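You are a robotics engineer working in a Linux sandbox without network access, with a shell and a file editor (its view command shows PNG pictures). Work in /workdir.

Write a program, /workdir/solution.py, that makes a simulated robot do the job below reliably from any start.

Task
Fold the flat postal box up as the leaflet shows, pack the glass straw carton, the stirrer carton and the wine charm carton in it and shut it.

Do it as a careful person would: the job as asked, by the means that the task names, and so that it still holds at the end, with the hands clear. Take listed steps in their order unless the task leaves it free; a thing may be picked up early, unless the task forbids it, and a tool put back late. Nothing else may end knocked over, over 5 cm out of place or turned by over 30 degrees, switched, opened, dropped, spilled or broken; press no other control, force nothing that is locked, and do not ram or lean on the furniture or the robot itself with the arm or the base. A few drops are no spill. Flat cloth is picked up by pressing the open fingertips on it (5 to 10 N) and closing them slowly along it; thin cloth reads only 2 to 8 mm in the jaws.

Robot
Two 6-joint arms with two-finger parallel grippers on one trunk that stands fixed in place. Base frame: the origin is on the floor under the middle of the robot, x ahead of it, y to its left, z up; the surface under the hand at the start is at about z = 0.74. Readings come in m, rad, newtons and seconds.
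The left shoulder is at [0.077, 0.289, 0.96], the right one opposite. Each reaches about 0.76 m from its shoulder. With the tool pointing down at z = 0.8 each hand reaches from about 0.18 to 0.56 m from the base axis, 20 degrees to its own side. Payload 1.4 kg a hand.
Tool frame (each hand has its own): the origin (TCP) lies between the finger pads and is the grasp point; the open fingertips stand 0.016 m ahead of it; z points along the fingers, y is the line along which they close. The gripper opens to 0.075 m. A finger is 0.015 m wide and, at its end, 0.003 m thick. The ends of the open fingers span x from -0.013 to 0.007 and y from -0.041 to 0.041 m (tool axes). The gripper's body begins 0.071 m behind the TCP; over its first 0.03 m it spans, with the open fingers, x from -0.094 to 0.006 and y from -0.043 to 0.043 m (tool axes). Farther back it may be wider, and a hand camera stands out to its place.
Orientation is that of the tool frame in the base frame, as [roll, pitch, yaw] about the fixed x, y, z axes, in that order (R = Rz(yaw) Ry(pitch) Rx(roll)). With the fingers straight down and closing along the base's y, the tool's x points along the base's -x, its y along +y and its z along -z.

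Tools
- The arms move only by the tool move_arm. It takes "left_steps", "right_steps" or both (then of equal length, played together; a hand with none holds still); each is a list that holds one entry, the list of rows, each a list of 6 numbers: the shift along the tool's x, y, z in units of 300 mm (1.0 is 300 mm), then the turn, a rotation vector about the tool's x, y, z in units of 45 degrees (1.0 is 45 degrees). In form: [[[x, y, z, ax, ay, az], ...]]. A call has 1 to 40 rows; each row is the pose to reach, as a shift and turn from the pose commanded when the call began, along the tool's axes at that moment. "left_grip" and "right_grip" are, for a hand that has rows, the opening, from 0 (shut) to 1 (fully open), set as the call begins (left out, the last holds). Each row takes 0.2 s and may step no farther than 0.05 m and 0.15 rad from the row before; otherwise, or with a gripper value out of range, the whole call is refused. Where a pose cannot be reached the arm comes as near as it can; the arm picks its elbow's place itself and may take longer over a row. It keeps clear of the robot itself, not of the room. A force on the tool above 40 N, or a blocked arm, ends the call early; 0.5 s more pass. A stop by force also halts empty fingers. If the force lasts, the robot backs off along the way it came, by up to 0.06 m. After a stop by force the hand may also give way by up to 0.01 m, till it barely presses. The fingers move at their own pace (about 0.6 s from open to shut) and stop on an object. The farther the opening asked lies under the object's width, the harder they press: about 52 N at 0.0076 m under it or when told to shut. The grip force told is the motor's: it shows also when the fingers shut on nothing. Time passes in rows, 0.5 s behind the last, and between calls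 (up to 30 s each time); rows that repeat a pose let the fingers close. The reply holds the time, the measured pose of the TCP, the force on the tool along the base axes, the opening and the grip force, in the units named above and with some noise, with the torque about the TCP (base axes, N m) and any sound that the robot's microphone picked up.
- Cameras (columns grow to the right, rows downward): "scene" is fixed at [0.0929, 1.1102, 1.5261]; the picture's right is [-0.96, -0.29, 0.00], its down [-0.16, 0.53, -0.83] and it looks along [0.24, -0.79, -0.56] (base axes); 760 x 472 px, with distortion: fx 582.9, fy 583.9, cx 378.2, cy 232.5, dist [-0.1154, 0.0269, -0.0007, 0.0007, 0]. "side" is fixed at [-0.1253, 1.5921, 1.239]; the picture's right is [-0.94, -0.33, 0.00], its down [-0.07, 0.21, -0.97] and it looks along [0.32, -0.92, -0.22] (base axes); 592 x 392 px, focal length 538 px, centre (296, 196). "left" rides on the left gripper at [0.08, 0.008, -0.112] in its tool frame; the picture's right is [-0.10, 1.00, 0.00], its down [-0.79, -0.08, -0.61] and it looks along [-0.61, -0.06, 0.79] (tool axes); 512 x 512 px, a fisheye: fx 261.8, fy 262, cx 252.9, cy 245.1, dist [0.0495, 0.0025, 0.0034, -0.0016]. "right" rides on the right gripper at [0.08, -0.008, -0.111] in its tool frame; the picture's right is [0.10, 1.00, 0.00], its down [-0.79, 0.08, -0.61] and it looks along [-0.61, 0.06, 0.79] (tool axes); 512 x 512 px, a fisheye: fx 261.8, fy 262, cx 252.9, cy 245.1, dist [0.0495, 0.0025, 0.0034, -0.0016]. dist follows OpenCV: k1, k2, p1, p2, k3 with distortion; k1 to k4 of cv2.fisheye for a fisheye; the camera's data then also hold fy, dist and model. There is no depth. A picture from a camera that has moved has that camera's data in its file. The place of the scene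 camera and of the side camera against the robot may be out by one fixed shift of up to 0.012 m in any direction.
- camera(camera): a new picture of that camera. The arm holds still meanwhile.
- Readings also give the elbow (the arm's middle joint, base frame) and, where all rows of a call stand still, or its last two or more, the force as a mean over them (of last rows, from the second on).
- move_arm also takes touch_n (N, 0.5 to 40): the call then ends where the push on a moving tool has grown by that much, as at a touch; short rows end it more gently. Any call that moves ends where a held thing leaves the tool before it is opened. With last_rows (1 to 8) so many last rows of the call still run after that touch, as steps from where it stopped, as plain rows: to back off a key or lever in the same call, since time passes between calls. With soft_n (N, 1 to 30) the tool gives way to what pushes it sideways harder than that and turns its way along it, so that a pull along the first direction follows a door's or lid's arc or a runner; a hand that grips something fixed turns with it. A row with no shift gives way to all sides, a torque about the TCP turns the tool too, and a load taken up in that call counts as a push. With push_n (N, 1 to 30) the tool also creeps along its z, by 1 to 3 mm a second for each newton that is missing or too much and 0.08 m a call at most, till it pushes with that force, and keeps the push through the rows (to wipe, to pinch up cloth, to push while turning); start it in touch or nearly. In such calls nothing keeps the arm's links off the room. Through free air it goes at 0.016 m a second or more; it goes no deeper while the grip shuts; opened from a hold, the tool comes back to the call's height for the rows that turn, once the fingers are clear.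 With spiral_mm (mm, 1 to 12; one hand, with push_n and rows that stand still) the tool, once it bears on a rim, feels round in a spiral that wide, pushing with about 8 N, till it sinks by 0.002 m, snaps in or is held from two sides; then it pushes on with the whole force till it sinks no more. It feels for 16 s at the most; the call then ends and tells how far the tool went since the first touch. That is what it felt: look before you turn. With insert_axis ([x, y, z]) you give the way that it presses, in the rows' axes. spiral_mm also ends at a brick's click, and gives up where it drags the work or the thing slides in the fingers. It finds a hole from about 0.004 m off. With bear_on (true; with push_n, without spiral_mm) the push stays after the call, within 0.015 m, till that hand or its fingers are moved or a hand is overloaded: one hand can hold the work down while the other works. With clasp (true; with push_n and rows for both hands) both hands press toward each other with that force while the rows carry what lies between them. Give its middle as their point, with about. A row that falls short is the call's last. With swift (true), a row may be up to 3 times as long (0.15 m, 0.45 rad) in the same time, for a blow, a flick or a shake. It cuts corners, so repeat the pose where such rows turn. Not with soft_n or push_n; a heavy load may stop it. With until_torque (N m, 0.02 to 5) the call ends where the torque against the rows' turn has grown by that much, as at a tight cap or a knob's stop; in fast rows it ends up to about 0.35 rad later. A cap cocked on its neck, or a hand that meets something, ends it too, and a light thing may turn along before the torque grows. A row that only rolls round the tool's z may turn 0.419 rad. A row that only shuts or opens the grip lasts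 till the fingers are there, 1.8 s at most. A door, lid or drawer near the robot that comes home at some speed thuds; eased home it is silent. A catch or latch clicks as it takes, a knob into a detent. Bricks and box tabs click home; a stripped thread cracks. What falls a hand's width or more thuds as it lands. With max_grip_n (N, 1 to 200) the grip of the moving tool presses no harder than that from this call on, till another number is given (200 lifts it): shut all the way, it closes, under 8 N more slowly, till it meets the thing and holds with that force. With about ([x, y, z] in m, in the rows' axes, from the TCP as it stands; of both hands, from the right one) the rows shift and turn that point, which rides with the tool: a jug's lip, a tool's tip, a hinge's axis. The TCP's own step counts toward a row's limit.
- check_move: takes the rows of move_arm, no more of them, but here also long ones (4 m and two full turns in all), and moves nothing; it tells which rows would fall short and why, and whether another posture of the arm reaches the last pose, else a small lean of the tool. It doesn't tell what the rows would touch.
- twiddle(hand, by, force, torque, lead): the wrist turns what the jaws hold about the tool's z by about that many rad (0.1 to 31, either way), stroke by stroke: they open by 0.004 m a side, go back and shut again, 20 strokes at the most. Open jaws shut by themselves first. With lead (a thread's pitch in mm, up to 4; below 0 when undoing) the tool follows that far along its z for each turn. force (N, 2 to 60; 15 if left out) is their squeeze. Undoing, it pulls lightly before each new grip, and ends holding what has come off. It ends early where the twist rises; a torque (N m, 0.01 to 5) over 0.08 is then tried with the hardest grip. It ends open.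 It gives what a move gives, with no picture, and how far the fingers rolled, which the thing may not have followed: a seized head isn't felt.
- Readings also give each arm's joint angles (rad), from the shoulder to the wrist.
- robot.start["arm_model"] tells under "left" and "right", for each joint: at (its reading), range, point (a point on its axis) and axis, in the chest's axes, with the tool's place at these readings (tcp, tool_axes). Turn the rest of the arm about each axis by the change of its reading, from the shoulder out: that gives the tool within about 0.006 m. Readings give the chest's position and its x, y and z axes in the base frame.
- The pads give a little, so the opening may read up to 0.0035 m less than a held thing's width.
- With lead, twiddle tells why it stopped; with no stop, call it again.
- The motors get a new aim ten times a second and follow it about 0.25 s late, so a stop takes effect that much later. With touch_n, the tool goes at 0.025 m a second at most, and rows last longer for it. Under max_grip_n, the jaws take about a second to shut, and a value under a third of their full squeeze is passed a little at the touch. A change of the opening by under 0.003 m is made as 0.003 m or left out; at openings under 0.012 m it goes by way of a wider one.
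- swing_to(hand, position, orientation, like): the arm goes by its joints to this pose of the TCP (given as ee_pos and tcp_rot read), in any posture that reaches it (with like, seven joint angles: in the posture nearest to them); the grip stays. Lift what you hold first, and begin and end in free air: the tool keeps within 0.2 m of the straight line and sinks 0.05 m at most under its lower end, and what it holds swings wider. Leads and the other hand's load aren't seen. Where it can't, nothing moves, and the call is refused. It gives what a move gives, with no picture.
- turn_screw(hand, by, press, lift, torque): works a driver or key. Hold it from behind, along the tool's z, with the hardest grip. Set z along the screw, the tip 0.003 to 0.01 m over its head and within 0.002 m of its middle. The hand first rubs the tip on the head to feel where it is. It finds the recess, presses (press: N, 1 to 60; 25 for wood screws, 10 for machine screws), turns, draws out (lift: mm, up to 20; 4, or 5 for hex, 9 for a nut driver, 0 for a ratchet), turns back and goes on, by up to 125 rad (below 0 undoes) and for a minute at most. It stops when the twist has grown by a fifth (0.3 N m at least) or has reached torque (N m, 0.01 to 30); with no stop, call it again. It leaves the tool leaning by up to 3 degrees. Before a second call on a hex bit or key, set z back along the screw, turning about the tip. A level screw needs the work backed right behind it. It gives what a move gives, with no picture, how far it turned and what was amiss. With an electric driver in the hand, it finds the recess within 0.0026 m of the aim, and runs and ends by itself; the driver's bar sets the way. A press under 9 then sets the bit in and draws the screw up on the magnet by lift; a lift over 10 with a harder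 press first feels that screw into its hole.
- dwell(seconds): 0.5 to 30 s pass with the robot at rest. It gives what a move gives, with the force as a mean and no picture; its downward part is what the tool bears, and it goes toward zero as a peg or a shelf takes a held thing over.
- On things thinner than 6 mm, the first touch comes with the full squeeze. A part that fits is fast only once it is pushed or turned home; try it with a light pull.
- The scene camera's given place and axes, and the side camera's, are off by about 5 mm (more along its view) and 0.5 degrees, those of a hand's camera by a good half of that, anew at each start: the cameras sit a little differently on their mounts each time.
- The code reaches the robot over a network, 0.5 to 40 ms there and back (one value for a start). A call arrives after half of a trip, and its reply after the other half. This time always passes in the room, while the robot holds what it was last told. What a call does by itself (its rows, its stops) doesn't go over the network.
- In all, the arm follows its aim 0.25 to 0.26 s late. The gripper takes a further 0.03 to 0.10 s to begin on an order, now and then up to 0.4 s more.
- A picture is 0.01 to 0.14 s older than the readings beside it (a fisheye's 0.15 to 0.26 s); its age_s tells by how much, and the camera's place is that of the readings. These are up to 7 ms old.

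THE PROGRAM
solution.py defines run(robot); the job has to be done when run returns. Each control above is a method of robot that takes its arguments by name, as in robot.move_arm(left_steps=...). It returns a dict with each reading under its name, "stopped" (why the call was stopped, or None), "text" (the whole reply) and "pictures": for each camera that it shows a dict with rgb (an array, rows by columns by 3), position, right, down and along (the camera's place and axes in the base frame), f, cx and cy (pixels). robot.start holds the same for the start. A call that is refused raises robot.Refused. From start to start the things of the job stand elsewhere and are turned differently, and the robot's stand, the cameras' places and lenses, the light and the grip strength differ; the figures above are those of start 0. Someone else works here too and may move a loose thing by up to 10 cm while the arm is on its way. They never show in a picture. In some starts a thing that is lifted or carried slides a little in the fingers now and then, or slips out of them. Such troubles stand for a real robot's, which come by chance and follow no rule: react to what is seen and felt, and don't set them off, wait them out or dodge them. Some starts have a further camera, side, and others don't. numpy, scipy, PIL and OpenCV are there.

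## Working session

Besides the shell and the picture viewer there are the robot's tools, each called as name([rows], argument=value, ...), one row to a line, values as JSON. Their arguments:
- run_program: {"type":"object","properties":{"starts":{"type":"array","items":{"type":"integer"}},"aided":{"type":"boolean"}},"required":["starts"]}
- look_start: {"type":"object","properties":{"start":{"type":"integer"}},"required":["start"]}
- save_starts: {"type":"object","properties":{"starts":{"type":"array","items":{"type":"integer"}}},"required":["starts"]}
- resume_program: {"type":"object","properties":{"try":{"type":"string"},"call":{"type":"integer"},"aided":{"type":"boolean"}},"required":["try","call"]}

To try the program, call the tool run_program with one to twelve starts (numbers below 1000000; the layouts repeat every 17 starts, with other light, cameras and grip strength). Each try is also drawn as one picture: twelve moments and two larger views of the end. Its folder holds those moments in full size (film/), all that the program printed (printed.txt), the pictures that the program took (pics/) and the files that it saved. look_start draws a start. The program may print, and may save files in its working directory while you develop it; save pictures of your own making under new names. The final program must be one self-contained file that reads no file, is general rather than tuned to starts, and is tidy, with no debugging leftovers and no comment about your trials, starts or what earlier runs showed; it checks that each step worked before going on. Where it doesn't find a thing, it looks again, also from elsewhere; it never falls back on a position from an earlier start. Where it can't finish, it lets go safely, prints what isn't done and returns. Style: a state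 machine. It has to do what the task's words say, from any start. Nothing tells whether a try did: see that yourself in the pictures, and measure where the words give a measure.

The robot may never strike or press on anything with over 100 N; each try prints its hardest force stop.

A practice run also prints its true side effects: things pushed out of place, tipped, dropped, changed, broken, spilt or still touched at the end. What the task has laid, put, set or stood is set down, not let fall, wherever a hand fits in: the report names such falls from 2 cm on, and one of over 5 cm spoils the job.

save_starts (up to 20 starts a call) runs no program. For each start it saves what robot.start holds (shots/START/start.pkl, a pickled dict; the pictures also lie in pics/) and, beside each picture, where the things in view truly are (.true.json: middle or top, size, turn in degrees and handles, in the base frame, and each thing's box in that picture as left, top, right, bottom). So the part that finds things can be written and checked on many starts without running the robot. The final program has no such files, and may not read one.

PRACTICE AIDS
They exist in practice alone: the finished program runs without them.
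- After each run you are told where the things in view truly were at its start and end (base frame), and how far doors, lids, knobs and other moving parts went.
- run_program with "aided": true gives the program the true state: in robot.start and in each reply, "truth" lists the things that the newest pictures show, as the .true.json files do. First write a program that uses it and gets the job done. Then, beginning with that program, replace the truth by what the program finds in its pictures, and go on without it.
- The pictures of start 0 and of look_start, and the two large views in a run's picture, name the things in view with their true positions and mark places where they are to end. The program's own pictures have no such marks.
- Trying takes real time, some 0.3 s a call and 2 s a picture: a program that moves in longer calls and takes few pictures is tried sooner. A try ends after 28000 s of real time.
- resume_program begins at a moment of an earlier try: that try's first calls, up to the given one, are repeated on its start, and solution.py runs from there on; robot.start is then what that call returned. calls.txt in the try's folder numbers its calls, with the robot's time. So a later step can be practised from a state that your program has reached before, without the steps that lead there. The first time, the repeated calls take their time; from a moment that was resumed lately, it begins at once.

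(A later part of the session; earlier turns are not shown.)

run_program(starts=[71,329,343,330,364,350,360,339], aided=true)

```text
start 71: the program ran to its end; ended at 1868 s after 1051 calls; force stops 0; side effects: none; picture: runs/125_start71/film.png
truly, at the start (base frame, m): flat postal box middle [0.467, 0.347, 0.741], turned -101.0 degrees; glass straw carton middle [0.428, 0.005, 0.753], turned 50.0 degrees; flat postal box inside top [0.468, 0.347, 0.743], turned -101.0 degrees; stirrer carton middle [0.483, -0.046, 0.753], turned 47.0 degrees; wine charm carton middle [0.536, -0.097, 0.754], turned 44.0 degrees; flat postal box front wall middle [0.365, 0.366, 0.741], turned to -0.0 degrees (shut 90.0, open 0.0); flat postal box right front ear middle [0.342, 0.241, 0.741], turned to -0.0 degrees (shut 90.0, open 0.0); flat postal box wall top middle [0.336, 0.372, 0.741], turned to -0.0 degrees (shut 90.0, open 0.0); flat postal box inner wall middle [0.307, 0.377, 0.741], turned to 0.0 degrees (shut 90.0, open 0.0); flat postal box right side middle [0.443, 0.221, 0.741], turned to 0.0 degrees (shut 90.0, open 0.0); flat postal box left front ear middle [0.39, 0.492, 0.741], turned to -0.0 degrees (shut 90.0, open 0.0); flat postal box back wall middle [0.568, 0.328, 0.741], turned to -0.0 degrees (shut 90.0, open 0.0); flat postal box right back ear middle [0.544, 0.202, 0.741], turned to 0.0 degrees (shut 90.0, open 0.0); flat postal box left side middle [0.491, 0.473, 0.741], turned to 0.0 degrees (shut 90.0, open 0.0); flat postal box left back ear middle [0.591, 0.454, 0.741], turned to 0.0 degrees (shut 90.0, open 0.0); flat postal box lid middle [0.665, 0.31, 0.741], turned to 0.0 degrees (shut 90.0, open 0.0)
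truly, at the end (base frame, m): flat postal box middle [0.411, 0.183, 0.741], turned -8.0 degrees; glass straw carton middle [0.413, 0.195, 0.752], turned -98.0 degrees; flat postal box inside top [0.411, 0.184, 0.743], turned -8.0 degrees; stirrer carton middle [0.461, 0.183, 0.752], turned 81.0 degrees; wine charm carton middle [0.359, 0.198, 0.753], turned 82.0 degrees; flat postal box left back ear middle [0.35, 0.265, 0.768], turned to 92.1 degrees (shut 90.0, open 0.0); flat postal box back wall middle [0.422, 0.259, 0.768], turned to 88.0 degrees (shut 90.0, open 0.0); flat postal box lid middle [0.412, 0.19, 0.791], turned to 94.5 degrees (shut 90.0, open 0.0); flat postal box right back ear middle [0.493, 0.244, 0.768], turned to 92.1 degrees (shut 90.0, open 0.0); flat postal box left lid wing middle [0.317, 0.201, 0.771], turned to 93.8 degrees (shut 90.0, open 0.0); flat postal box left side middle [0.311, 0.197, 0.768], turned to 90.1 degrees (shut 90.0, open 0.0); white order tray middle [0.489, -0.056, 0.746], turned 45.0 degrees; flat postal box right lid wing middle [0.506, 0.173, 0.771], turned to 95.1 degrees (shut 90.0, open 0.0); flat postal box wall top middle [0.4, 0.11, 0.795], turned to 85.8 degrees (shut 90.0, open 0.0); yellow t-shirt middle [0.629, -0.328, 0.772], its own corners (two of the hem, then the upper outer ends) [[0.625, -0.249, 0.741], [0.633, -0.321, 0.741], [0.531, -0.377, 0.741], [0.706, -0.273, 0.741]], the middle of its top edge [0.607, -0.412, 0.745], 20% lying open; flat postal box right side middle [0.511, 0.168, 0.768], turned to 89.8 degrees (shut 90.0, open 0.0)
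truly, parts that move: flat postal box front wall turns from 90 (shut) to 0 (open) degrees: -0 at the start, -3.2 to 90.7 on the way, 89.5 at the end; flat postal box right front ear turns from 90 (shut) to 0 (open) degrees: -0 at the start, -74 to 160.8 on the way, 89.6 at the end; flat postal box wall top turns from 90 (shut) to 0 (open) degrees: -0 at the start, -0.3 to 98.7 on the way, 85.8 at the end; flat postal box inner wall turns from 90 (shut) to 0 (open) degrees: 0 at the start, 0 to 109 on the way, 93.4 at the end; flat postal box right side turns from 90 (shut) to 0 (open) degrees: 0 at the start, 0 to 159.6 on the way, 89.8 at the end; flat postal box left front ear turns from 90 (shut) to 0 (open) degrees: -0 at the start, -57.1 to 161 on the way, 89.6 at the end; flat postal box back wall turns from 90 (shut) to 0 (open) degrees: -0 at the start, -1.6 to 89.6 on the way, 88 at the end; flat postal box right back ear turns from 90 (shut) to 0 (open) degrees: 0 at the start, -73.9 to 160.8 on the way, 92.1 at the end

start 329: the program ran to its end; ended at 2130 s after 1215 calls; force stops 1, the hardest at 40 N; side effects: none; picture: runs/125_start329/film.png
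truly, at the start (base frame, m): flat postal box middle [0.415, 0.251, 0.741], turned -43.0 degrees; glass straw carton middle [0.411, -0.178, 0.753], turned -123.0 degrees; flat postal box inside top [0.416, 0.252, 0.743], turned -43.0 degrees; stirrer carton middle [0.35, -0.134, 0.753], turned -126.0 degrees; wine charm carton middle [0.291, -0.091, 0.754], turned -129.0 degrees; flat postal box wall top middle [0.324, 0.154, 0.741], turned to -0.0 degrees (shut 90.0, open 0.0); flat postal box inner wall middle [0.304, 0.132, 0.741], turned to 0.0 degrees (shut 90.0, open 0.0); flat postal box front wall middle [0.344, 0.175, 0.741], turned to -0.0 degrees (shut 90.0, open 0.0); flat postal box left front ear middle [0.252, 0.264, 0.741], turned to -0.0 degrees (shut 90.0, open 0.0); yellow t-shirt middle [0.579, -0.428, 0.772], its own corners (two of the hem, then the upper outer ends) [[0.575, -0.349, 0.741], [0.583, -0.421, 0.741], [0.481, -0.477, 0.741], [0.656, -0.373, 0.741]], the middle of its top edge [0.557, -0.512, 0.745], 20% lying open; flat postal box right front ear middle [0.438, 0.088, 0.741], turned to -0.0 degrees (shut 90.0, open 0.0); flat postal box left side middle [0.322, 0.338, 0.741], turned to 0.0 degrees (shut 90.0, open 0.0); flat postal box right side middle [0.509, 0.163, 0.741], turned to 0.0 degrees (shut 90.0, open 0.0); flat postal box back wall middle [0.486, 0.326, 0.741], turned to -0.0 degrees (shut 90.0, open 0.0); flat postal box left back ear middle [0.392, 0.413, 0.741], turned to 0.0 degrees (shut 90.0, open 0.0); flat postal box right back ear middle [0.579, 0.237, 0.741], turned to 0.0 degrees (shut 90.0, open 0.0)
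truly, at the end (base frame, m): flat postal box middle [0.359, 0.121, 0.741], turned -10.0 degrees; glass straw carton middle [0.36, 0.131, 0.752], turned -101.0 degrees; flat postal box inside top [0.359, 0.122, 0.743], turned -10.0 degrees; stirrer carton middle [0.408, 0.118, 0.752], turned -101.0 degrees; wine charm carton middle [0.304, 0.142, 0.753], turned -100.0 degrees; white order tray middle [0.35, -0.134, 0.746], turned -126.0 degrees; flat postal box back wall middle [0.372, 0.197, 0.768], turned to 88.0 degrees (shut 90.0, open 0.0); flat postal box left back ear middle [0.3, 0.204, 0.768], turned to 92.1 degrees (shut 90.0, open 0.0); flat postal box right back ear middle [0.442, 0.179, 0.767], turned to 92.6 degrees (shut 90.0, open 0.0); flat postal box lid middle [0.36, 0.127, 0.791], turned to 94.6 degrees (shut 90.0, open 0.0); flat postal box wall top middle [0.346, 0.048, 0.795], turned to 86.7 degrees (shut 90.0, open 0.0); flat postal box left lid wing middle [0.266, 0.142, 0.771], turned to 95.4 degrees (shut 90.0, open 0.0); flat postal box right front ear middle [0.416, 0.036, 0.767], turned to 89.6 degrees (shut 90.0, open 0.0); flat postal box left side middle [0.259, 0.138, 0.768], turned to 90.2 degrees (shut 90.0, open 0.0); flat postal box front wall middle [0.345, 0.045, 0.768], turned to 89.5 degrees (shut 90.0, open 0.0); flat postal box inner wall middle [0.347, 0.052, 0.769], turned to 92.5 degrees (shut 90.0, open 0.0)
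truly, parts that move: flat postal box wall top turns from 90 (shut) to 0 (open) degrees: -0 at the start, -0.3 to 98.2 on the way, 86.7 at the end; flat postal box inner wall turns from 90 (shut) to 0 (open) degrees: 0 at the start, -0.1 to 109 on the way, 92.5 at the end; flat postal box front wall turns from 90 (shut) to 0 (open) degrees: -0 at the start, -2 to 90.7 on the way, 89.5 at the end; flat postal box left front ear turns from 90 (shut) to 0 (open) degrees: -0 at the start, -61.6 to 161.1 on the way, 89.6 at the end; flat postal box right front ear turns from 90 (shut) to 0 (open) degrees: -0 at the start, -75.4 to 161.3 on the way, 89.6 at the end; flat postal box left side turns from 90 (shut) to 0 (open) degrees: 0 at the start, 0 to 155.8 on the way, 90.2 at the end; flat postal box right side turns from 90 (shut) to 0 (open) degrees: 0 at the start, 0 to 160.2 on the way, 91.1 at the end; flat postal box back wall turns from 90 (shut) to 0 (open) degrees: -0 at the start, -1.2 to 90.6 on the way, 88 at the end

start 343: the program ran to its end; ended at 1865 s after 1065 calls; force stops 0; side effects: none; picture: runs/125_start343/film.png
truly, at the start (base frame, m): flat postal box middle [0.467, 0.347, 0.741], turned -101.0 degrees; glass straw carton middle [0.428, 0.005, 0.753], turned 50.0 degrees; flat postal box inside top [0.468, 0.347, 0.743], turned -101.0 degrees; stirrer carton middle [0.483, -0.046, 0.753], turned 47.0 degrees; wine charm carton middle [0.536, -0.096, 0.754], turned 44.0 degrees; flat postal box right front ear middle [0.342, 0.241, 0.741], turned to -0.0 degrees (shut 90.0, open 0.0); flat postal box wall top middle [0.336, 0.372, 0.741], turned to -0.0 degrees (shut 90.0, open 0.0); flat postal box inner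 wall middle [0.307, 0.378, 0.741], turned to 0.0 degrees (shut 90.0, open 0.0); flat postal box front wall middle [0.365, 0.367, 0.741], turned to -0.0 degrees (shut 90.0, open 0.0); flat postal box right side middle [0.443, 0.221, 0.741], turned to 0.0 degrees (shut 90.0, open 0.0); flat postal box right back ear middle [0.544, 0.203, 0.741], turned to 0.0 degrees (shut 90.0, open 0.0); flat postal box left front ear middle [0.39, 0.492, 0.741], turned to -0.0 degrees (shut 90.0, open 0.0); yellow t-shirt middle [0.629, -0.328, 0.772], its own corners (two of the hem, then the upper outer ends) [[0.625, -0.249, 0.741], [0.633, -0.321, 0.741], [0.531, -0.377, 0.741], [0.706, -0.273, 0.741]], the middle of its top edge [0.607, -0.412, 0.745], 20% lying open; flat postal box back wall middle [0.568, 0.328, 0.741], turned to -0.0 degrees (shut 90.0, open 0.0); flat postal box left side middle [0.49, 0.473, 0.741], turned to 0.0 degrees (shut 90.0, open 0.0); white order tray middle [0.483, -0.046, 0.746], turned 47.0 degrees
truly, at the end (base frame, m): flat postal box middle [0.338, 0.197, 0.741], turned -7.0 degrees; glass straw carton middle [0.338, 0.21, 0.752], turned -97.0 degrees; flat postal box inside top [0.338, 0.199, 0.743], turned -7.0 degrees; stirrer carton middle [0.386, 0.198, 0.752], turned 82.0 degrees; wine charm carton middle [0.286, 0.213, 0.753], turned 83.0 degrees; flat postal box back wall middle [0.348, 0.274, 0.768], turned to 87.9 degrees (shut 90.0, open 0.0); flat postal box right back ear middle [0.419, 0.26, 0.768], turned to 90.9 degrees (shut 90.0, open 0.0); flat postal box left back ear middle [0.276, 0.278, 0.768], turned to 91.1 degrees (shut 90.0, open 0.0); flat postal box lid middle [0.339, 0.204, 0.791], turned to 94.7 degrees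 (shut 90.0, open 0.0); flat postal box right lid wing middle [0.432, 0.19, 0.771], turned to 98.6 degrees (shut 90.0, open 0.0); flat postal box left lid wing middle [0.245, 0.214, 0.771], turned to 95.7 degrees (shut 90.0, open 0.0); flat postal box right side middle [0.439, 0.184, 0.768], turned to 89.8 degrees (shut 90.0, open 0.0); flat postal box left side middle [0.237, 0.21, 0.768], turned to 89.8 degrees (shut 90.0, open 0.0); white order tray middle [0.482, -0.046, 0.746], turned 47.0 degrees; flat postal box wall top middle [0.329, 0.124, 0.795], turned to 88.2 degrees (shut 90.0, open 0.0); flat postal box lid flap middle [0.33, 0.132, 0.766], turned to 85.1 degrees (shut 90.0, open 0.0)
truly, parts that move: flat postal box right front ear turns from 90 (shut) to 0 (open) degrees: -0 at the start, -73.6 to 160.4 on the way, 89.6 at the end; flat postal box wall top turns from 90 (shut) to 0 (open) degrees: -0 at the start, -0.3 to 98.9 on the way, 88.2 at the end; flat postal box inner wall turns from 90 (shut) to 0 (open) degrees: 0 at the start, -0.1 to 108.4 on the way, 91 at the end; flat postal box front wall turns from 90 (shut) to 0 (open) degrees: -0 at the start, -2.5 to 90.6 on the way, 89.5 at the end; flat postal box right side turns from 90 (shut) to 0 (open) degrees: 0 at the start, 0 to 159.7 on the way, 89.8 at the end; flat postal box right back ear turns from 90 (shut) to 0 (open) degrees: 0 at the start, -73.5 to 162 on the way, 90.9 at the end; flat postal box left front ear turns from 90 (shut) to 0 (open) degrees: -0 at the start, -45.3 to 161.4 on the way, 89.6 at the end; flat postal box back wall turns from 90 (shut) to 0 (open) degrees: -0 at the start, -2 to 90.6 on the way, 87.9 at the end

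start 330: the program ran to its end; ended at 2092 s after 1180 calls; force stops 1, the hardest at 40 N; side effects: none; picture: runs/125_start330/film.png
truly, at the start (base frame, m): flat postal box middle [0.462, 0.085, 0.741], turned -64.0 degrees; glass straw carton middle [0.49, -0.207, 0.753], turned 54.0 degrees; flat postal box inside top [0.463, 0.086, 0.743], turned -64.0 degrees; stirrer carton middle [0.548, -0.254, 0.753], turned 51.0 degrees; wine charm carton middle [0.605, -0.3, 0.754], turned 48.0 degrees; flat postal box inner wall middle [0.316, 0.014, 0.741], turned to -0.0 degrees (shut 90.0, open 0.0); flat postal box wall top middle [0.342, 0.027, 0.741], turned to -0.0 degrees (shut 90.0, open 0.0); flat postal box front wall middle [0.369, 0.04, 0.741], turned to -0.0 degrees (shut 90.0, open 0.0); flat postal box left front ear middle [0.314, 0.155, 0.741], turned to -0.0 degrees (shut 90.0, open 0.0); flat postal box right front ear middle [0.425, -0.075, 0.741], turned to -0.0 degrees (shut 90.0, open 0.0); flat postal box left side middle [0.406, 0.2, 0.741], turned to 0.0 degrees (shut 90.0, open 0.0); flat postal box right side middle [0.518, -0.03, 0.741], turned to 0.0 degrees (shut 90.0, open 0.0); flat postal box back wall middle [0.555, 0.13, 0.741], turned to -0.0 degrees (shut 90.0, open 0.0); flat postal box left back ear middle [0.498, 0.245, 0.741], turned to 0.0 degrees (shut 90.0, open 0.0); yellow t-shirt middle [0.629, -0.528, 0.772], its own corners (two of the hem, then the upper outer ends) [[0.625, -0.449, 0.741], [0.633, -0.521, 0.741], [0.531, -0.577, 0.741], [0.706, -0.473, 0.741]], the middle of its top edge [0.607, -0.612, 0.745], 20% lying open; flat postal box right back ear middle [0.61, 0.014, 0.741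], turned to 0.0 degrees (shut 90.0, open 0.0)
truly, at the end (base frame, m): flat postal box middle [0.406, 0.169, 0.741], turned -9.0 degrees; glass straw carton middle [0.408, 0.177, 0.752], turned 80.0 degrees; flat postal box inside top [0.406, 0.171, 0.743], turned -9.0 degrees; stirrer carton middle [0.456, 0.164, 0.752], turned 79.0 degrees; wine charm carton middle [0.354, 0.185, 0.753], turned 79.0 degrees; flat postal box left back ear middle [0.346, 0.252, 0.768], turned to 92.0 degrees (shut 90.0, open 0.0); flat postal box back wall middle [0.418, 0.246, 0.768], turned to 88.0 degrees (shut 90.0, open 0.0); flat postal box lid middle [0.407, 0.176, 0.792], turned to 94.0 degrees (shut 90.0, open 0.0); flat postal box left lid wing middle [0.313, 0.188, 0.772], turned to 97.8 degrees (shut 90.0, open 0.0); flat postal box right back ear middle [0.488, 0.229, 0.768], turned to 92.4 degrees (shut 90.0, open 0.0); flat postal box left side middle [0.305, 0.185, 0.768], turned to 89.8 degrees (shut 90.0, open 0.0); white order tray middle [0.548, -0.254, 0.746], turned 51.0 degrees; flat postal box right lid wing middle [0.499, 0.159, 0.772], turned to 98.2 degrees (shut 90.0, open 0.0); flat postal box wall top middle [0.394, 0.097, 0.795], turned to 88.0 degrees (shut 90.0, open 0.0); flat postal box right side middle [0.506, 0.153, 0.768], turned to 90.8 degrees (shut 90.0, open 0.0); flat postal box left front ear middle [0.323, 0.108, 0.768], turned to 89.6 degrees (shut 90.0, open 0.0)
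truly, parts that move: flat postal box inner wall turns from 90 (shut) to 0 (open) degrees: -0 at the start, -0.1 to 109 on the way, 91.2 at the end; flat postal box wall top turns from 90 (shut) to 0 (open) degrees: -0 at the start, -0.3 to 98.4 on the way, 88 at the end; flat postal box front wall turns from 90 (shut) to 0 (open) degrees: -0 at the start, -2.2 to 90.6 on the way, 89.5 at the end; flat postal box left front ear turns from 90 (shut) to 0 (open) degrees: -0 at the start, -73.3 to 160.2 on the way, 89.6 at the end; flat postal box right front ear turns from 90 (shut) to 0 (open) degrees: -0 at the start, -75.3 to 160.7 on the way, 89.6 at the end; flat postal box left side turns from 90 (shut) to 0 (open) degrees: 0 at the start, 0 to 159.5 on the way, 89.8 at the end; flat postal box right side turns from 90 (shut) to 0 (open) degrees: 0 at the start, 0 to 160.1 on the way, 90.8 at the end; flat postal box back wall turns from 90 (shut) to 0 (open) degrees: -0 at the start, -1.5 to 89.6 on the way, 88 at the end

start 364: the program ran to its end; ended at 1858 s after 1060 calls; force stops 0; side effects: none; picture: runs/125_start364/film.png
truly, at the start (base frame, m): flat postal box middle [0.462, 0.085, 0.741], turned -64.0 degrees; glass straw carton middle [0.49, -0.207, 0.753], turned 54.0 degrees; flat postal box inside top [0.463, 0.086, 0.743], turned -64.0 degrees; stirrer carton middle [0.548, -0.254, 0.753], turned 51.0 degrees; wine charm carton middle [0.605, -0.3, 0.754], turned 48.0 degrees; flat postal box inner wall middle [0.316, 0.014, 0.741], turned to -0.0 degrees (shut 90.0, open 0.0); flat postal box wall top middle [0.342, 0.027, 0.741], turned to -0.0 degrees (shut 90.0, open 0.0); flat postal box front wall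 middle [0.369, 0.04, 0.741], turned to -0.0 degrees (shut 90.0, open 0.0); flat postal box left front ear middle [0.314, 0.155, 0.741], turned to -0.0 degrees (shut 90.0, open 0.0); flat postal box right front ear middle [0.425, -0.075, 0.741], turned to -0.0 degrees (shut 90.0, open 0.0); flat postal box left side middle [0.406, 0.2, 0.741], turned to 0.0 degrees (shut 90.0, open 0.0); flat postal box right side middle [0.518, -0.03, 0.741], turned to 0.0 degrees (shut 90.0, open 0.0); yellow t-shirt middle [0.629, -0.528, 0.772], its own corners (two of the hem, then the upper outer ends) [[0.625, -0.449, 0.741], [0.633, -0.521, 0.741], [0.531, -0.577, 0.741], [0.706, -0.473, 0.741]], the middle of its top edge [0.607, -0.612, 0.745], 20% lying open; flat postal box back wall middle [0.555, 0.13, 0.741], turned to -0.0 degrees (shut 90.0, open 0.0); flat postal box left back ear middle [0.498, 0.245, 0.741], turned to 0.0 degrees (shut 90.0, open 0.0); flat postal box right back ear middle [0.61, 0.014, 0.741], turned to 0.0 degrees (shut 90.0, open 0.0)
truly, at the end (base frame, m): flat postal box middle [0.354, 0.129, 0.741], turned -9.0 degrees; glass straw carton middle [0.357, 0.14, 0.752], turned 81.0 degrees; flat postal box inside top [0.355, 0.13, 0.743], turned -9.0 degrees; stirrer carton middle [0.403, 0.126, 0.752], turned 81.0 degrees; wine charm carton middle [0.301, 0.141, 0.753], turned 81.0 degrees; flat postal box back wall middle [0.366, 0.205, 0.768], turned to 88.0 degrees (shut 90.0, open 0.0); flat postal box left back ear middle [0.294, 0.211, 0.768], turned to 92.2 degrees (shut 90.0, open 0.0); flat postal box right back ear middle [0.436, 0.189, 0.768], turned to 92.7 degrees (shut 90.0, open 0.0); white order tray middle [0.547, -0.253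, 0.746], turned 51.0 degrees; flat postal box lid middle [0.356, 0.136, 0.792], turned to 94.2 degrees (shut 90.0, open 0.0); flat postal box wall top middle [0.343, 0.056, 0.795], turned to 86.4 degrees (shut 90.0, open 0.0); flat postal box left lid wing middle [0.262, 0.147, 0.771], turned to 97.2 degrees (shut 90.0, open 0.0); flat postal box left side middle [0.254, 0.144, 0.768], turned to 89.8 degrees (shut 90.0, open 0.0); flat postal box right front ear middle [0.414, 0.045, 0.768], turned to 89.6 degrees (shut 90.0, open 0.0); flat postal box front wall middle [0.343, 0.053, 0.768], turned to 89.5 degrees (shut 90.0, open 0.0); flat postal box right lid wing middle [0.449, 0.119, 0.771], turned to 97.1 degrees (shut 90.0, open 0.0)
truly, parts that move: flat postal box inner wall turns from 90 (shut) to 0 (open) degrees: -0 at the start, -0.1 to 109.7 on the way, 92.8 at the end; flat postal box wall top turns from 90 (shut) to 0 (open) degrees: -0 at the start, -0.4 to 98.8 on the way, 86.4 at the end; flat postal box front wall turns from 90 (shut) to 0 (open) degrees: -0 at the start, -1.9 to 90.6 on the way, 89.5 at the end; flat postal box left front ear turns from 90 (shut) to 0 (open) degrees: -0 at the start, -72.1 to 160.4 on the way, 89.6 at the end; flat postal box right front ear turns from 90 (shut) to 0 (open) degrees: -0 at the start, -74.6 to 161 on the way, 89.6 at the end; flat postal box left side turns from 90 (shut) to 0 (open) degrees: 0 at the start, 0 to 159.2 on the way, 89.8 at the end; flat postal box right side turns from 90 (shut) to 0 (open) degrees: 0 at the start, 0 to 159.9 on the way, 90.8 at the end; flat postal box back wall turns from 90 (shut) to 0 (open) degrees: -0 at the start, -1.6 to 90.6 on the way, 88 at the end

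start 350: the program ran to its end; ended at 1769 s after 977 calls; force stops 0; side effects: none; picture: runs/125_start350/film.png
truly, at the start (base frame, m): flat postal box middle [0.483, 0.18, 0.741], turned -27.0 degrees; glass straw carton middle [0.515, -0.295, 0.753], turned -166.0 degrees; flat postal box inside top [0.484, 0.182, 0.743], turned -27.0 degrees; stirrer carton middle [0.501, -0.221, 0.753], turned -169.0 degrees; wine charm carton middle [0.487, -0.149, 0.754], turned -172.0 degrees; flat postal box left front ear middle [0.322, 0.149, 0.741], turned to -0.0 degrees (shut 90.0, open 0.0); flat postal box inner wall middle [0.408, 0.036, 0.741], turned to 0.0 degrees (shut 90.0, open 0.0); flat postal box wall top middle [0.421, 0.062, 0.741], turned to -0.0 degrees (shut 90.0, open 0.0); flat postal box front wall middle [0.435, 0.089, 0.741], turned to -0.0 degrees (shut 90.0, open 0.0); flat postal box left side middle [0.369, 0.24, 0.741], turned to 0.0 degrees (shut 90.0, open 0.0); flat postal box left back ear middle [0.417, 0.33, 0.741], turned to 0.0 degrees (shut 90.0, open 0.0); flat postal box right front ear middle [0.549, 0.03, 0.741], turned to -0.0 degrees (shut 90.0, open 0.0); flat postal box back wall middle [0.53, 0.272, 0.741], turned to -0.0 degrees (shut 90.0, open 0.0); flat postal box right side middle [0.597, 0.121, 0.741], turned to 0.0 degrees (shut 90.0, open 0.0); white order tray middle [0.501, -0.221, 0.746], turned -169.0 degrees
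truly, at the end (base frame, m): flat postal box middle [0.457, 0.097, 0.741], turned -20.0 degrees; glass straw carton middle [0.46, 0.105, 0.752], turned -112.0 degrees; flat postal box inside top [0.458, 0.098, 0.743], turned -20.0 degrees; stirrer carton middle [0.506, 0.086, 0.752], turned -110.0 degrees; wine charm carton middle [0.408, 0.12, 0.753], turned -110.0 degrees; white order tray middle [0.501, -0.221, 0.746], turned -169.0 degrees; flat postal box left back ear middle [0.413, 0.189, 0.768], turned to 91.6 degrees (shut 90.0, open 0.0); flat postal box wall top middle [0.433, 0.027, 0.795], turned to 86.1 degrees (shut 90.0, open 0.0); flat postal box back wall middle [0.483, 0.17, 0.768], turned to 87.8 degrees (shut 90.0, open 0.0); flat postal box left lid wing middle [0.369, 0.132, 0.774], turned to 97.0 degrees (shut 90.0, open 0.0); flat postal box front wall middle [0.432, 0.024, 0.768], turned to 89.5 degrees (shut 90.0, open 0.0); flat postal box left side middle [0.362, 0.131, 0.768], turned to 90.0 degrees (shut 90.0, open 0.0); flat postal box inner wall middle [0.434, 0.031, 0.769], turned to 93.1 degrees (shut 90.0, open 0.0); flat postal box right front ear middle [0.501, 0.003, 0.768], turned to 89.6 degrees (shut 90.0, open 0.0); flat postal box lid flap middle [0.435, 0.035, 0.771], turned to 87.2 degrees (shut 90.0, open 0.0); flat postal box left front ear middle [0.365, 0.052, 0.768], turned to 89.6 degrees (shut 90.0, open 0.0)
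truly, parts that move: flat postal box left front ear turns from 90 (shut) to 0 (open) degrees: -0 at the start, -47.1 to 160.8 on the way, 89.6 at the end; flat postal box inner wall turns from 90 (shut) to 0 (open) degrees: 0 at the start, 0 to 109.4 on the way, 93.1 at the end; flat postal box wall top turns from 90 (shut) to 0 (open) degrees: -0 at the start, -0.4 to 98.9 on the way, 86.1 at the end; flat postal box front wall turns from 90 (shut) to 0 (open) degrees: -0 at the start, -2.3 to 90.6 on the way, 89.5 at the end; flat postal box left side turns from 90 (shut) to 0 (open) degrees: 0 at the start, 0 to 153 on the way, 90 at the end; flat postal box left back ear turns from 90 (shut) to 0 (open) degrees: 0 at the start, -47.4 to 160.8 on the way, 91.6 at the end; flat postal box right front ear turns from 90 (shut) to 0 (open) degrees: -0 at the start, -76.2 to 160.7 on the way, 89.6 at the end; flat postal box back wall turns from 90 (shut) to 0 (open) degrees: -0 at the start, -1.1 to 90.5 on the way, 87.8 at the end

start 360: the program ran to its end; ended at 1869 s after 1047 calls; force stops 0; side effects: none; picture: runs/125_start360/film.png
truly, at the start (base frame, m): flat postal box middle [0.467, 0.347, 0.741], turned -101.0 degrees; glass straw carton middle [0.428, 0.005, 0.753], turned 50.0 degrees; flat postal box inside top [0.468, 0.347, 0.743], turned -101.0 degrees; stirrer carton middle [0.483, -0.046, 0.753], turned 47.0 degrees; wine charm carton middle [0.536, -0.096, 0.754], turned 44.0 degrees; flat postal box right front ear middle [0.342, 0.241, 0.741], turned to -0.0 degrees (shut 90.0, open 0.0); flat postal box right side middle [0.443, 0.221, 0.741], turned to 0.0 degrees (shut 90.0, open 0.0); flat postal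 box inner wall middle [0.307, 0.378, 0.741], turned to 0.0 degrees (shut 90.0, open 0.0); flat postal box wall top middle [0.336, 0.372, 0.741], turned to -0.0 degrees (shut 90.0, open 0.0); flat postal box front wall middle [0.365, 0.367, 0.741], turned to -0.0 degrees (shut 90.0, open 0.0); flat postal box right back ear middle [0.544, 0.203, 0.741], turned to 0.0 degrees (shut 90.0, open 0.0); yellow t-shirt middle [0.629, -0.328, 0.772], its own corners (two of the hem, then the upper outer ends) [[0.625, -0.249, 0.741], [0.633, -0.321, 0.741], [0.531, -0.377, 0.741], [0.706, -0.273, 0.741]], the middle of its top edge [0.607, -0.412, 0.745], 20% lying open; white order tray middle [0.483, -0.046, 0.746], turned 47.0 degrees; flat postal box back wall middle [0.568, 0.328, 0.741], turned to -0.0 degrees (shut 90.0, open 0.0); flat postal box left front ear middle [0.39, 0.492, 0.741], turned to -0.0 degrees (shut 90.0, open 0.0); flat postal box left side middle [0.49, 0.473, 0.741], turned to 0.0 degrees (shut 90.0, open 0.0)
truly, at the end (base frame, m): flat postal box middle [0.386, 0.205, 0.741], turned -8.0 degrees; glass straw carton middle [0.39, 0.217, 0.752], turned -97.0 degrees; flat postal box inside top [0.386, 0.207, 0.743], turned -8.0 degrees; stirrer carton middle [0.437, 0.208, 0.752], turned 82.0 degrees; wine charm carton middle [0.336, 0.221, 0.753], turned 81.0 degrees; flat postal box back wall middle [0.398, 0.282, 0.768], turned to 87.9 degrees (shut 90.0, open 0.0); flat postal box left back ear middle [0.326, 0.288, 0.768], turned to 91.6 degrees (shut 90.0, open 0.0); flat postal box lid middle [0.387, 0.212, 0.792], turned to 94.4 degrees (shut 90.0, open 0.0); flat postal box right back ear middle [0.468, 0.267, 0.768], turned to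 91.3 degrees (shut 90.0, open 0.0); flat postal box left lid wing middle [0.293, 0.224, 0.771], turned to 97.3 degrees (shut 90.0, open 0.0); flat postal box left side middle [0.286, 0.22, 0.768], turned to 90.4 degrees (shut 90.0, open 0.0); flat postal box right lid wing middle [0.481, 0.196, 0.771], turned to 95.5 degrees (shut 90.0, open 0.0); flat postal box wall top middle [0.375, 0.133, 0.795], turned to 88.0 degrees (shut 90.0, open 0.0); flat postal box right side middle [0.487, 0.191, 0.768], turned to 89.8 degrees (shut 90.0, open 0.0); white order tray middle [0.483, -0.046, 0.746], turned 47.0 degrees; flat postal box lid flap middle [0.377, 0.141, 0.767], turned to 85.4 degrees (shut 90.0, open 0.0)
truly, parts that move: flat postal box right front ear turns from 90 (shut) to 0 (open) degrees: -0 at the start, -74.7 to 160.4 on the way, 89.6 at the end; flat postal box right side turns from 90 (shut) to 0 (open) degrees: 0 at the start, 0 to 159.9 on the way, 89.8 at the end; flat postal box inner wall turns from 90 (shut) to 0 (open) degrees: 0 at the start, 0 to 109.2 on the way, 91.2 at the end; flat postal box wall top turns from 90 (shut) to 0 (open) degrees: -0 at the start, -0.2 to 98.8 on the way, 88 at the end; flat postal box front wall turns from 90 (shut) to 0 (open) degrees: -0 at the start, -1.8 to 90.6 on the way, 89.5 at the end; flat postal box right back ear turns from 90 (shut) to 0 (open) degrees: 0 at the start, -74.6 to 161.6 on the way, 91.3 at the end; flat postal box back wall turns from 90 (shut) to 0 (open) degrees: -0 at the start, -1.5 to 90.3 on the way, 87.9 at the end; flat postal box left front ear turns from 90 (shut) to 0 (open) degrees: -0 at the start, -46.7 to 160.6 on the way, 89.6 at the end

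start 339: the program ran to its end; ended at 1753 s after 982 calls; force stops 0; side effects: none; picture: runs/125_start339/film.png
truly, at the start (base frame, m): flat postal box middle [0.409, 0.247, 0.741], turned -79.0 degrees; glass straw carton middle [0.516, -0.158, 0.753], turned -167.0 degrees; flat postal box inside top [0.411, 0.248, 0.743], turned -79.0 degrees; stirrer carton middle [0.503, -0.085, 0.753], turned -170.0 degrees; wine charm carton middle [0.49, -0.013, 0.754], turned -173.0 degrees; flat postal box wall top middle [0.278, 0.222, 0.741], turned to -0.0 degrees (shut 90.0, open 0.0); flat postal box inner wall middle [0.249, 0.216, 0.741], turned to 0.0 degrees (shut 90.0, open 0.0); flat postal box front wall middle [0.308, 0.228, 0.741], turned to -0.0 degrees (shut 90.0, open 0.0); flat postal box right front ear middle [0.333, 0.102, 0.741], turned to -0.0 degrees (shut 90.0, open 0.0); flat postal box left front ear middle [0.284, 0.353, 0.741], turned to -0.0 degrees (shut 90.0, open 0.0); flat postal box right side middle [0.433, 0.122, 0.741], turned to 0.0 degrees (shut 90.0, open 0.0); yellow t-shirt middle [0.579, -0.328, 0.772], its own corners (two of the hem, then the upper outer ends) [[0.575, -0.249, 0.741], [0.583, -0.321, 0.741], [0.481, -0.377, 0.741], [0.656, -0.273, 0.741]], the middle of its top edge [0.557, -0.412, 0.745], 20% lying open; flat postal box left side middle [0.385, 0.373, 0.741], turned to 0.0 degrees (shut 90.0, open 0.0); flat postal box back wall middle [0.51, 0.267, 0.741], turned to -0.0 degrees (shut 90.0, open 0.0); flat postal box right back ear middle [0.534, 0.141, 0.741], turned to 0.0 degrees (shut 90.0, open 0.0); flat postal box left back ear middle [0.485, 0.393, 0.741], turned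 to 0.0 degrees (shut 90.0, open 0.0)
truly, at the end (base frame, m): flat postal box middle [0.418, 0.166, 0.741], turned -9.0 degrees; glass straw carton middle [0.418, 0.177, 0.752], turned -101.0 degrees; flat postal box inside top [0.419, 0.167, 0.743], turned -9.0 degrees; stirrer carton middle [0.463, 0.161, 0.752], turned -102.0 degrees; wine charm carton middle [0.366, 0.184, 0.753], turned -99.0 degrees; flat postal box left back ear middle [0.359, 0.248, 0.768], turned to 92.1 degrees (shut 90.0, open 0.0); flat postal box back wall middle [0.431, 0.242, 0.768], turned to 88.0 degrees (shut 90.0, open 0.0); flat postal box lid middle [0.419, 0.172, 0.792], turned to 94.4 degrees (shut 90.0, open 0.0); flat postal box left lid wing middle [0.327, 0.185, 0.771], turned to 99.6 degrees (shut 90.0, open 0.0); flat postal box right back ear middle [0.5, 0.225, 0.767], turned to 92.4 degrees (shut 90.0, open 0.0); flat postal box left side middle [0.318, 0.182, 0.768], turned to 90.4 degrees (shut 90.0, open 0.0); yellow t-shirt middle [0.579, -0.328, 0.772], its own corners (two of the hem, then the upper outer ends) [[0.575, -0.249, 0.741], [0.583, -0.321, 0.741], [0.481, -0.377, 0.741], [0.656, -0.273, 0.741]], the middle of its top edge [0.557, -0.412, 0.745], 20% lying open; white order tray middle [0.503, -0.085, 0.746], turned -170.0 degrees; flat postal box right lid wing middle [0.512, 0.155, 0.771], turned to 98.5 degrees (shut 90.0, open 0.0); flat postal box wall top middle [0.407, 0.093, 0.795], turned to 85.9 degrees (shut 90.0, open 0.0); flat postal box right side middle [0.518, 0.15, 0.768], turned to 91.0 degrees (shut 90.0, open 0.0)
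truly, parts that move: flat postal box wall top turns from 90 (shut) to 0 (open) degrees: -0 at the start, -0.2 to 98.9 on the way, 85.9 at the end; flat postal box inner wall turns from 90 (shut) to 0 (open) degrees: 0 at the start, -0.1 to 110.8 on the way, 93.3 at the end; flat postal box front wall turns from 90 (shut) to 0 (open) degrees: -0 at the start, -2.1 to 90.6 on the way, 89.5 at the end; flat postal box right front ear turns from 90 (shut) to 0 (open) degrees: -0 at the start, -73.3 to 160.8 on the way, 89.6 at the end; flat postal box left front ear turns from 90 (shut) to 0 (open) degrees: -0 at the start, -60.9 to 160.9 on the way, 89.6 at the end; flat postal box right side turns from 90 (shut) to 0 (open) degrees: 0 at the start, 0 to 159.2 on the way, 91 at the end; flat postal box left side turns from 90 (shut) to 0 (open) degrees: 0 at the start, 0 to 157.2 on the way, 90.4 at the end; flat postal box back wall turns from 90 (shut) to 0 (open) degrees: -0 at the start, -1.7 to 89.5 on the way, 88 at the end
```

```bash
cd /workdir/src; cat odd.py; python3 odd.py 125 | cut -c1-230
```

```text
# odd.py run.. : only the unusual lines of the logs, and counts
import sys,re,glob,subprocess
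for run in sys.argv[1:]:
  for d in sorted(glob.glob(f'/workdir/runs/{run}*')):
    name=d.split('/')[-1]
    L=subprocess.run(['python3','/workdir/src/lg.py',name],capture_output=True,text=True).stdout.splitlines()
    cnt=lambda s:sum(s in l for l in L)
    print('##',name,'lifts',*[cnt('lifting '+n) for n in('side_l','side_r','wing_l','wing_r')],'folds',cnt('] folding'),'ears',cnt('bending ear'),'slides',cnt('sliding'),'roll',cnt('rolling'),cnt('clamping'),cnt('seating the'),'back',cnt('raising'),'flap',cnt('bending flap'),'shut',cnt('] shutting'),'|',L[-1][:24],re.findall(r'(?:back|lid|flap|wing_.)=\d+',L[-1]))
    for l in L[1:]:
        if re.search(r"!!|slipped|[a-z] False|does not show|reach|leant|Trace|Error",l.replace("box False","")): print('  ',l[:230])
## 125_start329 lifts 4 7 3 7 folds 5 ears 5 slides 6 roll 1 0 1 back 1 flap 1 shut 1 | end [1215] t=2130 cpu=11 ['back=88', 'wing_l=95', 'lid=95', 'flap=85', 'wing_r=97']
   !! [208] In state fold_sides: stopped in row 2 (left hand): the force on the tool passed its limit at 40 N (the readings are from after the stop).
## 125_start330 lifts 4 8 5 3 folds 5 ears 5 slides 6 roll 1 0 1 back 1 flap 1 shut 1 | end [1180] t=2092 cpu=96 ['back=88', 'wing_l=98', 'lid=94', 'wing_r=98', 'flap=86']
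   !! [96] In state fold_sides: stopped in row 1 (left hand): the force on the tool passed its limit at 40 N (the readings are from after the stop).
   [369] folding side_r slipped 394 plan 1.9 r at [ 0.37 0.19 29.34] -> ^96 ^0 ^0 | side_r 44/46 ear_rf 0/0 ear_rb 1/0 q0.6 err 4 2 0.0
## 125_start339 lifts 3 3 2 2 folds 4 ears 5 slides 8 roll 1 0 1 back 1 flap 1 shut 1 | end [982] t=1753 cpu=107 ['back=88', 'wing_l=100', 'lid=94', 'wing_r=98', 'flap=85']
## 125_start343 lifts 3 2 2 2 folds 5 ears 5 slides 13 roll 1 0 1 back 1 flap 1 shut 1 | end [1065] t=1865 cpu=10 ['back=88', 'lid=95', 'wing_r=99', 'flap=85', 'wing_l=96']
   [680] folding wing_l slipped 703 plan 1.4 r at [ 0.54 0.16 148.51] -> ^104 | wing_l 54/56 q0.8 err -6 -7 -0.5
## 125_start350 lifts 3 3 2 2 folds 4 ears 6 slides 7 roll 1 0 1 back 1 flap 1 shut 1 | end [977] t=1769 cpu=91  ['back=88', 'wing_l=97', 'lid=93', 'flap=87', 'wing_r=98']
## 125_start360 lifts 3 2 2 3 folds 4 ears 5 slides 12 roll 1 0 1 back 1 flap 1 shut 1 | end [1047] t=1869 cpu=13 ['back=88', 'wing_r=96', 'lid=94', 'flap=85', 'wing_l=97']
## 125_start364 lifts 4 3 4 2 folds 4 ears 5 slides 7 roll 1 0 1 back 1 flap 1 shut 1 | end [1060] t=1858 cpu=93 ['back=88', 'wing_l=97', 'lid=94', 'flap=86', 'wing_r=97']
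   !! [875] In state pack: stopped in row 6 (right hand): the held thing left the tool.
   !! [897] In state pack: stopped in row 6 (right hand): the held thing left the tool.
## 125_start71 lifts 3 2 2 2 folds 4 ears 6 slides 11 roll 1 0 1 back 1 flap 1 shut 1 | end [1051] t=1868 cpu=14 ['back=88', 'lid=94', 'wing_r=95', 'flap=85', 'wing_l=94']
   [876] sliding the box [889] view 130 left does not fit [892] search True l1.2 l1.0 l1.6 r1.0 s0.7 err -13 -9 1.1 plan 2.0 l at [ 0.39 0.17 93.92] -> ^91 | side_r 90/90 | err -13 -9 1.1 [896] stirrer False [896] stirrer does not
   !! [896] In state pack: the stirrer carton is not where it was.
   [899] packing the stirrer carton [908] view 138 left does not fit [911] search True r1.1 r1.0 l0.5 s0.5 err -8 -8 0.4 [916] stirrer False grip slid [0. 0. 0.] [0. 0. 0.] grip slid [0. 0. 0.] [0. 0. 0.] [937] right hand out of r
```

```bash
cd /workdir/src; cut -c1-200 ../runs/125_start71/log.txt | sed -n '1,200p' | grep -v "heard\|lifting\|sliding" | tail -60; sed -n '/packing the glass/,$p' ../runs/125_start364/log.txt | cut -c1-200 | head -50
```

```text
[377] t=699 cpu=58 bending ear_rb
    -> ^90 | side_l 88/88 | l1.0 l1.0 l0.8 err -8 -6 -0.1
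   plan 0.9 l z[ 0. -0. -1.] at [  0.43   0.3  105.98] -> ^115 | ear_rb 67/67 | r0.5 l0.9 l1.0 l1.0 err -7 -5 -0.4
[417] t=789 cpu=63 bending ear_rb
   plan 1.5 l z[-0.1 -0.2 -1. ] at [  0.44   0.3  105.43] -> ^161 | ear_rb 96/96 | r0.6 l1.0 l0.9 l0.9 err -7 -5 -0.3
[440] t=835 cpu=64 bending front
   plan 2.0 l z[-0.  -0.1 -1. ] at [  0.44   0.3  105.69] -> ^37 | front 18/18 | l0.9 l1.3 l1.3 err -8 -5 0.1
[458] t=871 cpu=65 rolling the front wall
    -> ^92 | side_r 92/92 | l1.0 l0.7 l1.0 err -8 -5 -0.1
    -> ^92 | side_r 90/92 | l1.1 l0.8 l0.8 err -8 -5 -0.2
    -> ^89 | side_l 88/88 | l0.9 l0.7 l0.9 err -9 -6 -0.3
   [536] stopped: stopped in row 3 (left hand): the held thing left the tool; the commanded pose is now the measured one
   plan 0.7 l z[ 0.4  0.5 -0.8] at [   0.35    0.18 -148.53] -> ^91 | front 90/90 top 87/80 | r0.9 l0.9 l1.0 l0.6 err -7 -7 -0.8
[566] t=1058 cpu=76 seating the front wall
    -> ^91 | side_l 90/91 | l1.0 l0.9 l0.6 err -9 -7 -0.9
   plan 2.0 l z[ 0.1 -0.  -1. ] at [ 0.4   0.2  82.52] -> ^90 | front 90/90 | l1.4 l0.7 l0.6 err -10 -8 -0.7
   plan 2.0 l z[ 0. -0. -1.] at [ 0.4   0.2  82.69] -> ^32 | wing_l 12/12 | l0.8 l0.9 l0.7 err -9 -9 -0.8
   plan 2.0 l z[ 0. -0. -1.] at [ 0.4   0.2  82.78] -> ^46 | wing_l 19/22 | l0.8 l0.9 l0.6 err -9 -9 -1.3
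[640] t=1192 cpu=79 folding wing_l
    -> ^91 | side_r 90/91 | l0.9 l0.8 err -7 -10 -0.2
   plan 1.9 r z[ 0.  -0.5 -0.8] at [  0.57   0.19 159.89] -> ^160 | wing_l 94/94 | l0.9 r0.9 l0.9 r0.7 err -9 -10 -0.2
   plan 2.0 l z[ 0.  0. -1.] at [  0.57   0.19 159.95] -> ^32 | wing_r 13/13 | l0.9 l1.0 l0.8 err -9 -12 -0.8
   plan 2.0 l z[ 0.  0. -1.] at [  0.57   0.18 159.31] -> ^46 | wing_r 22/22 | l1.0 l0.9 l0.9 err -9 -13 -0.7
[733] t=1347 cpu=85 folding wing_r
   plan 1.0 l z[ 0.   0.3 -0.9] at [  0.57   0.18 158.99] -> ^162 | wing_r 96/96 | r1.1 l1.0 l0.9 l1.0 l0.8 err -8 -11 -0.7
[774] t=1409 cpu=87 raising the back wall
    -> ^90 | side_l 90/90 | l1.5 l1.1 err -9 -10 -0.7
   plan 0.8 l z[-0.4 -0.1 -0.9] at [ 0.38  0.17 94.17] -> ^81 ^4 | back 34/35 lid 0/-0 | r0.8 l1.0 l0.6 r1.1 err -9 -9 -0.6
[823] t=1495 cpu=90 bending flap
   plan 1.1 l z[-0.6 -0.3 -0.7] at [ 0.39  0.17 93.97] -> ^135 | flap 84/80 | r0.8 l0.9 l1.2 l1.1 err -7 -8 -0.4
[847] t=1551 cpu=92 packing the glass straw carton
   [852] glass s True err [-9. -9.  0.] -0 tilt 0
   grip slid [0. 0. 0.] [0. 0. 0.]
   grip slid [0. 0. 0.] [0. 0. 0.]
[876] t=1590 cpu=93 packing the stirrer carton
   [889] view 130 left does not fit
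   [892] search True l1.2 l1.0 l1.6 r1.0 s0.7 err -13 -9 1.1
   plan 2.0 l z[ 0.  0. -1.] at [ 0.39  0.17 93.92] -> ^91 | side_r 90/90 |  err -13 -9 1.1
   [896] stirrer False 
   [896] stirrer does not show
  !! [896] In state pack: the stirrer carton is not where it was.
[899] t=1640 cpu=109 packing the stirrer carton
   [908] view 138 left does not fit
   [911] search True r1.1 r1.0 l0.5 s0.5 err -8 -8 0.4
   [916] stirrer False 
   grip slid [0. 0. 0.] [0. 0. 0.]
   grip slid [0. 0. 0.] [0. 0. 0.]
   [937] right hand out of reac: row 1 (row 1: the arm can't take that pose from this posture; short by 0.0 m and 0.052 rad)
[943] t=1700 cpu=124 packing the wine charm carton
   [953] view 149 left does not fit
   [956] search True r0.9 r0.9 r1.0 l0.5 s0.4 err -7 -8 0.2
   [961] wine ch True err [-10. -11.   0.] -1 tilt 0
   grip slid [0. 0. 0.] [0. 0. 0.]
   grip slid [0. 0. 0.] [0. 0. 0.]
   [981] right hand out of reac: row 1 (row 1: the arm can't take that pose from this posture; short by 0.0 m and 0.052 rad)
[989] t=1767 cpu=139 shutting the lid
   plan 1.7 r z[ 0.4 -0.  -0.9] at [ 0.32  0.17 60.01] plan 1.7 r z[ 0.4 -0.  -0.9] at [ 0.33  0.17 59.3 ] plan 1.3 r z[ 0.4 -0.  -0.9] at [ 0.33  0.17 59.07] -> ^90 | side_r 90/90 | r0.9 r0.9 l1.1 l1
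   [1043] sees into box False 
   plan 1.4 l z[-0.5 -0.3 -0.8] at [ 0.4   0.17 81.45] -> ^90 ^95 ^102 | back 89/88 lid 91/94 flap 86/85 | r1.2 l0.8 l1.1 l1.5 err -7 -9 -1.1
end [1051] t=1868 cpu=143 front=90 ear_rf=90 top=86 inner=93 side_r=90 ear_lf=90 back=88 ear_rb=92 side_l=90 ear_lb=92 lid=94 wing_r=95 flap=85 wing_l=94
[867] t=1577 cpu=84 packing the glass straw carton
   [871] glass s True err [ 4. -3.  0.] 0 tilt 0
   [875] stopped: stopped in row 6 (right hand): the held thing left the tool; the commanded pose is now the measured one
  !! [875] In state pack: stopped in row 6 (right hand): the held thing left the tool; the commanded pose is now the measured one.
[879] t=1599 cpu=85 packing the glass straw carton
   [893] glass s True err [ 5. -3.  0.] 0 tilt 0
   [897] stopped: stopped in row 6 (right hand): the held thing left the tool; the commanded pose is now the measured one
  !! [897] In state pack: stopped in row 6 (right hand): the held thing left the tool; the commanded pose is now the measured one.
[901] t=1632 cpu=86 packing the glass straw carton
   [916] glass s True err [ 4. -3.  0.] 0 tilt 0
   grip slid [0. 0. 0.] [0. 0. 0.]
   grip slid [0. 0. 0.] [0. 0. 0.]
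[940] t=1679 cpu=87 packing the stirrer carton
[940] t=1679 cpu=88 sliding the box
   plan 1.3 r z[ 0.6  0.  -0.8] at [ 0.41  0.18 80.53] plan 1.3 r z[ 0.6 -0.  -0.8] at [ 0.41  0.18 80.49] plan 1.3 r z[ 0.6 -0.  -0.8] at [ 0.41  0.17 80.45] -> ^91 | side_r 91/91 | l0.7 r1.6 r1.5 l0
   [959] stirrer True err [ 5. -2.  0.] 0 tilt 0
   grip slid [0. 0. 0.] [0. 0. 0.]
   grip slid [0. 0. 0.] [0. 0. 0.]
[983] t=1745 cpu=90 packing the wine charm carton
   [987] wine ch True err [ 3. -4.  0.] 0 tilt 0
   grip slid [-5.2  0.   0. ] [0. 0. 0.]
   grip slid [0. 0. 0.] [0. 0. 0.]
[1014] t=1787 cpu=91 shutting the lid
   [1052] sees into box False 
   plan 1.7 r z[ 0.4 -0.  -0.9] at [ 0.36  0.12 81.35] plan 1.1 r z[ 0.6 -0.  -0.8] at [ 0.36  0.13 81.17] plan 1.4 l z[-0.5 -0.3 -0.8] at [ 0.36  0.13 81.18] -> ^91 ^94 ^101 | back 89/88 lid 94/94 fl
end [1060] t=1858 cpu=93 inner=93 top=86 front=90 ear_lf=90 ear_rf=90 side_l=90 side_r=91 back=88 ear_lb=92 ear_rb=93 wing_l=97 lid=94 flap=86 wing_r=97
```

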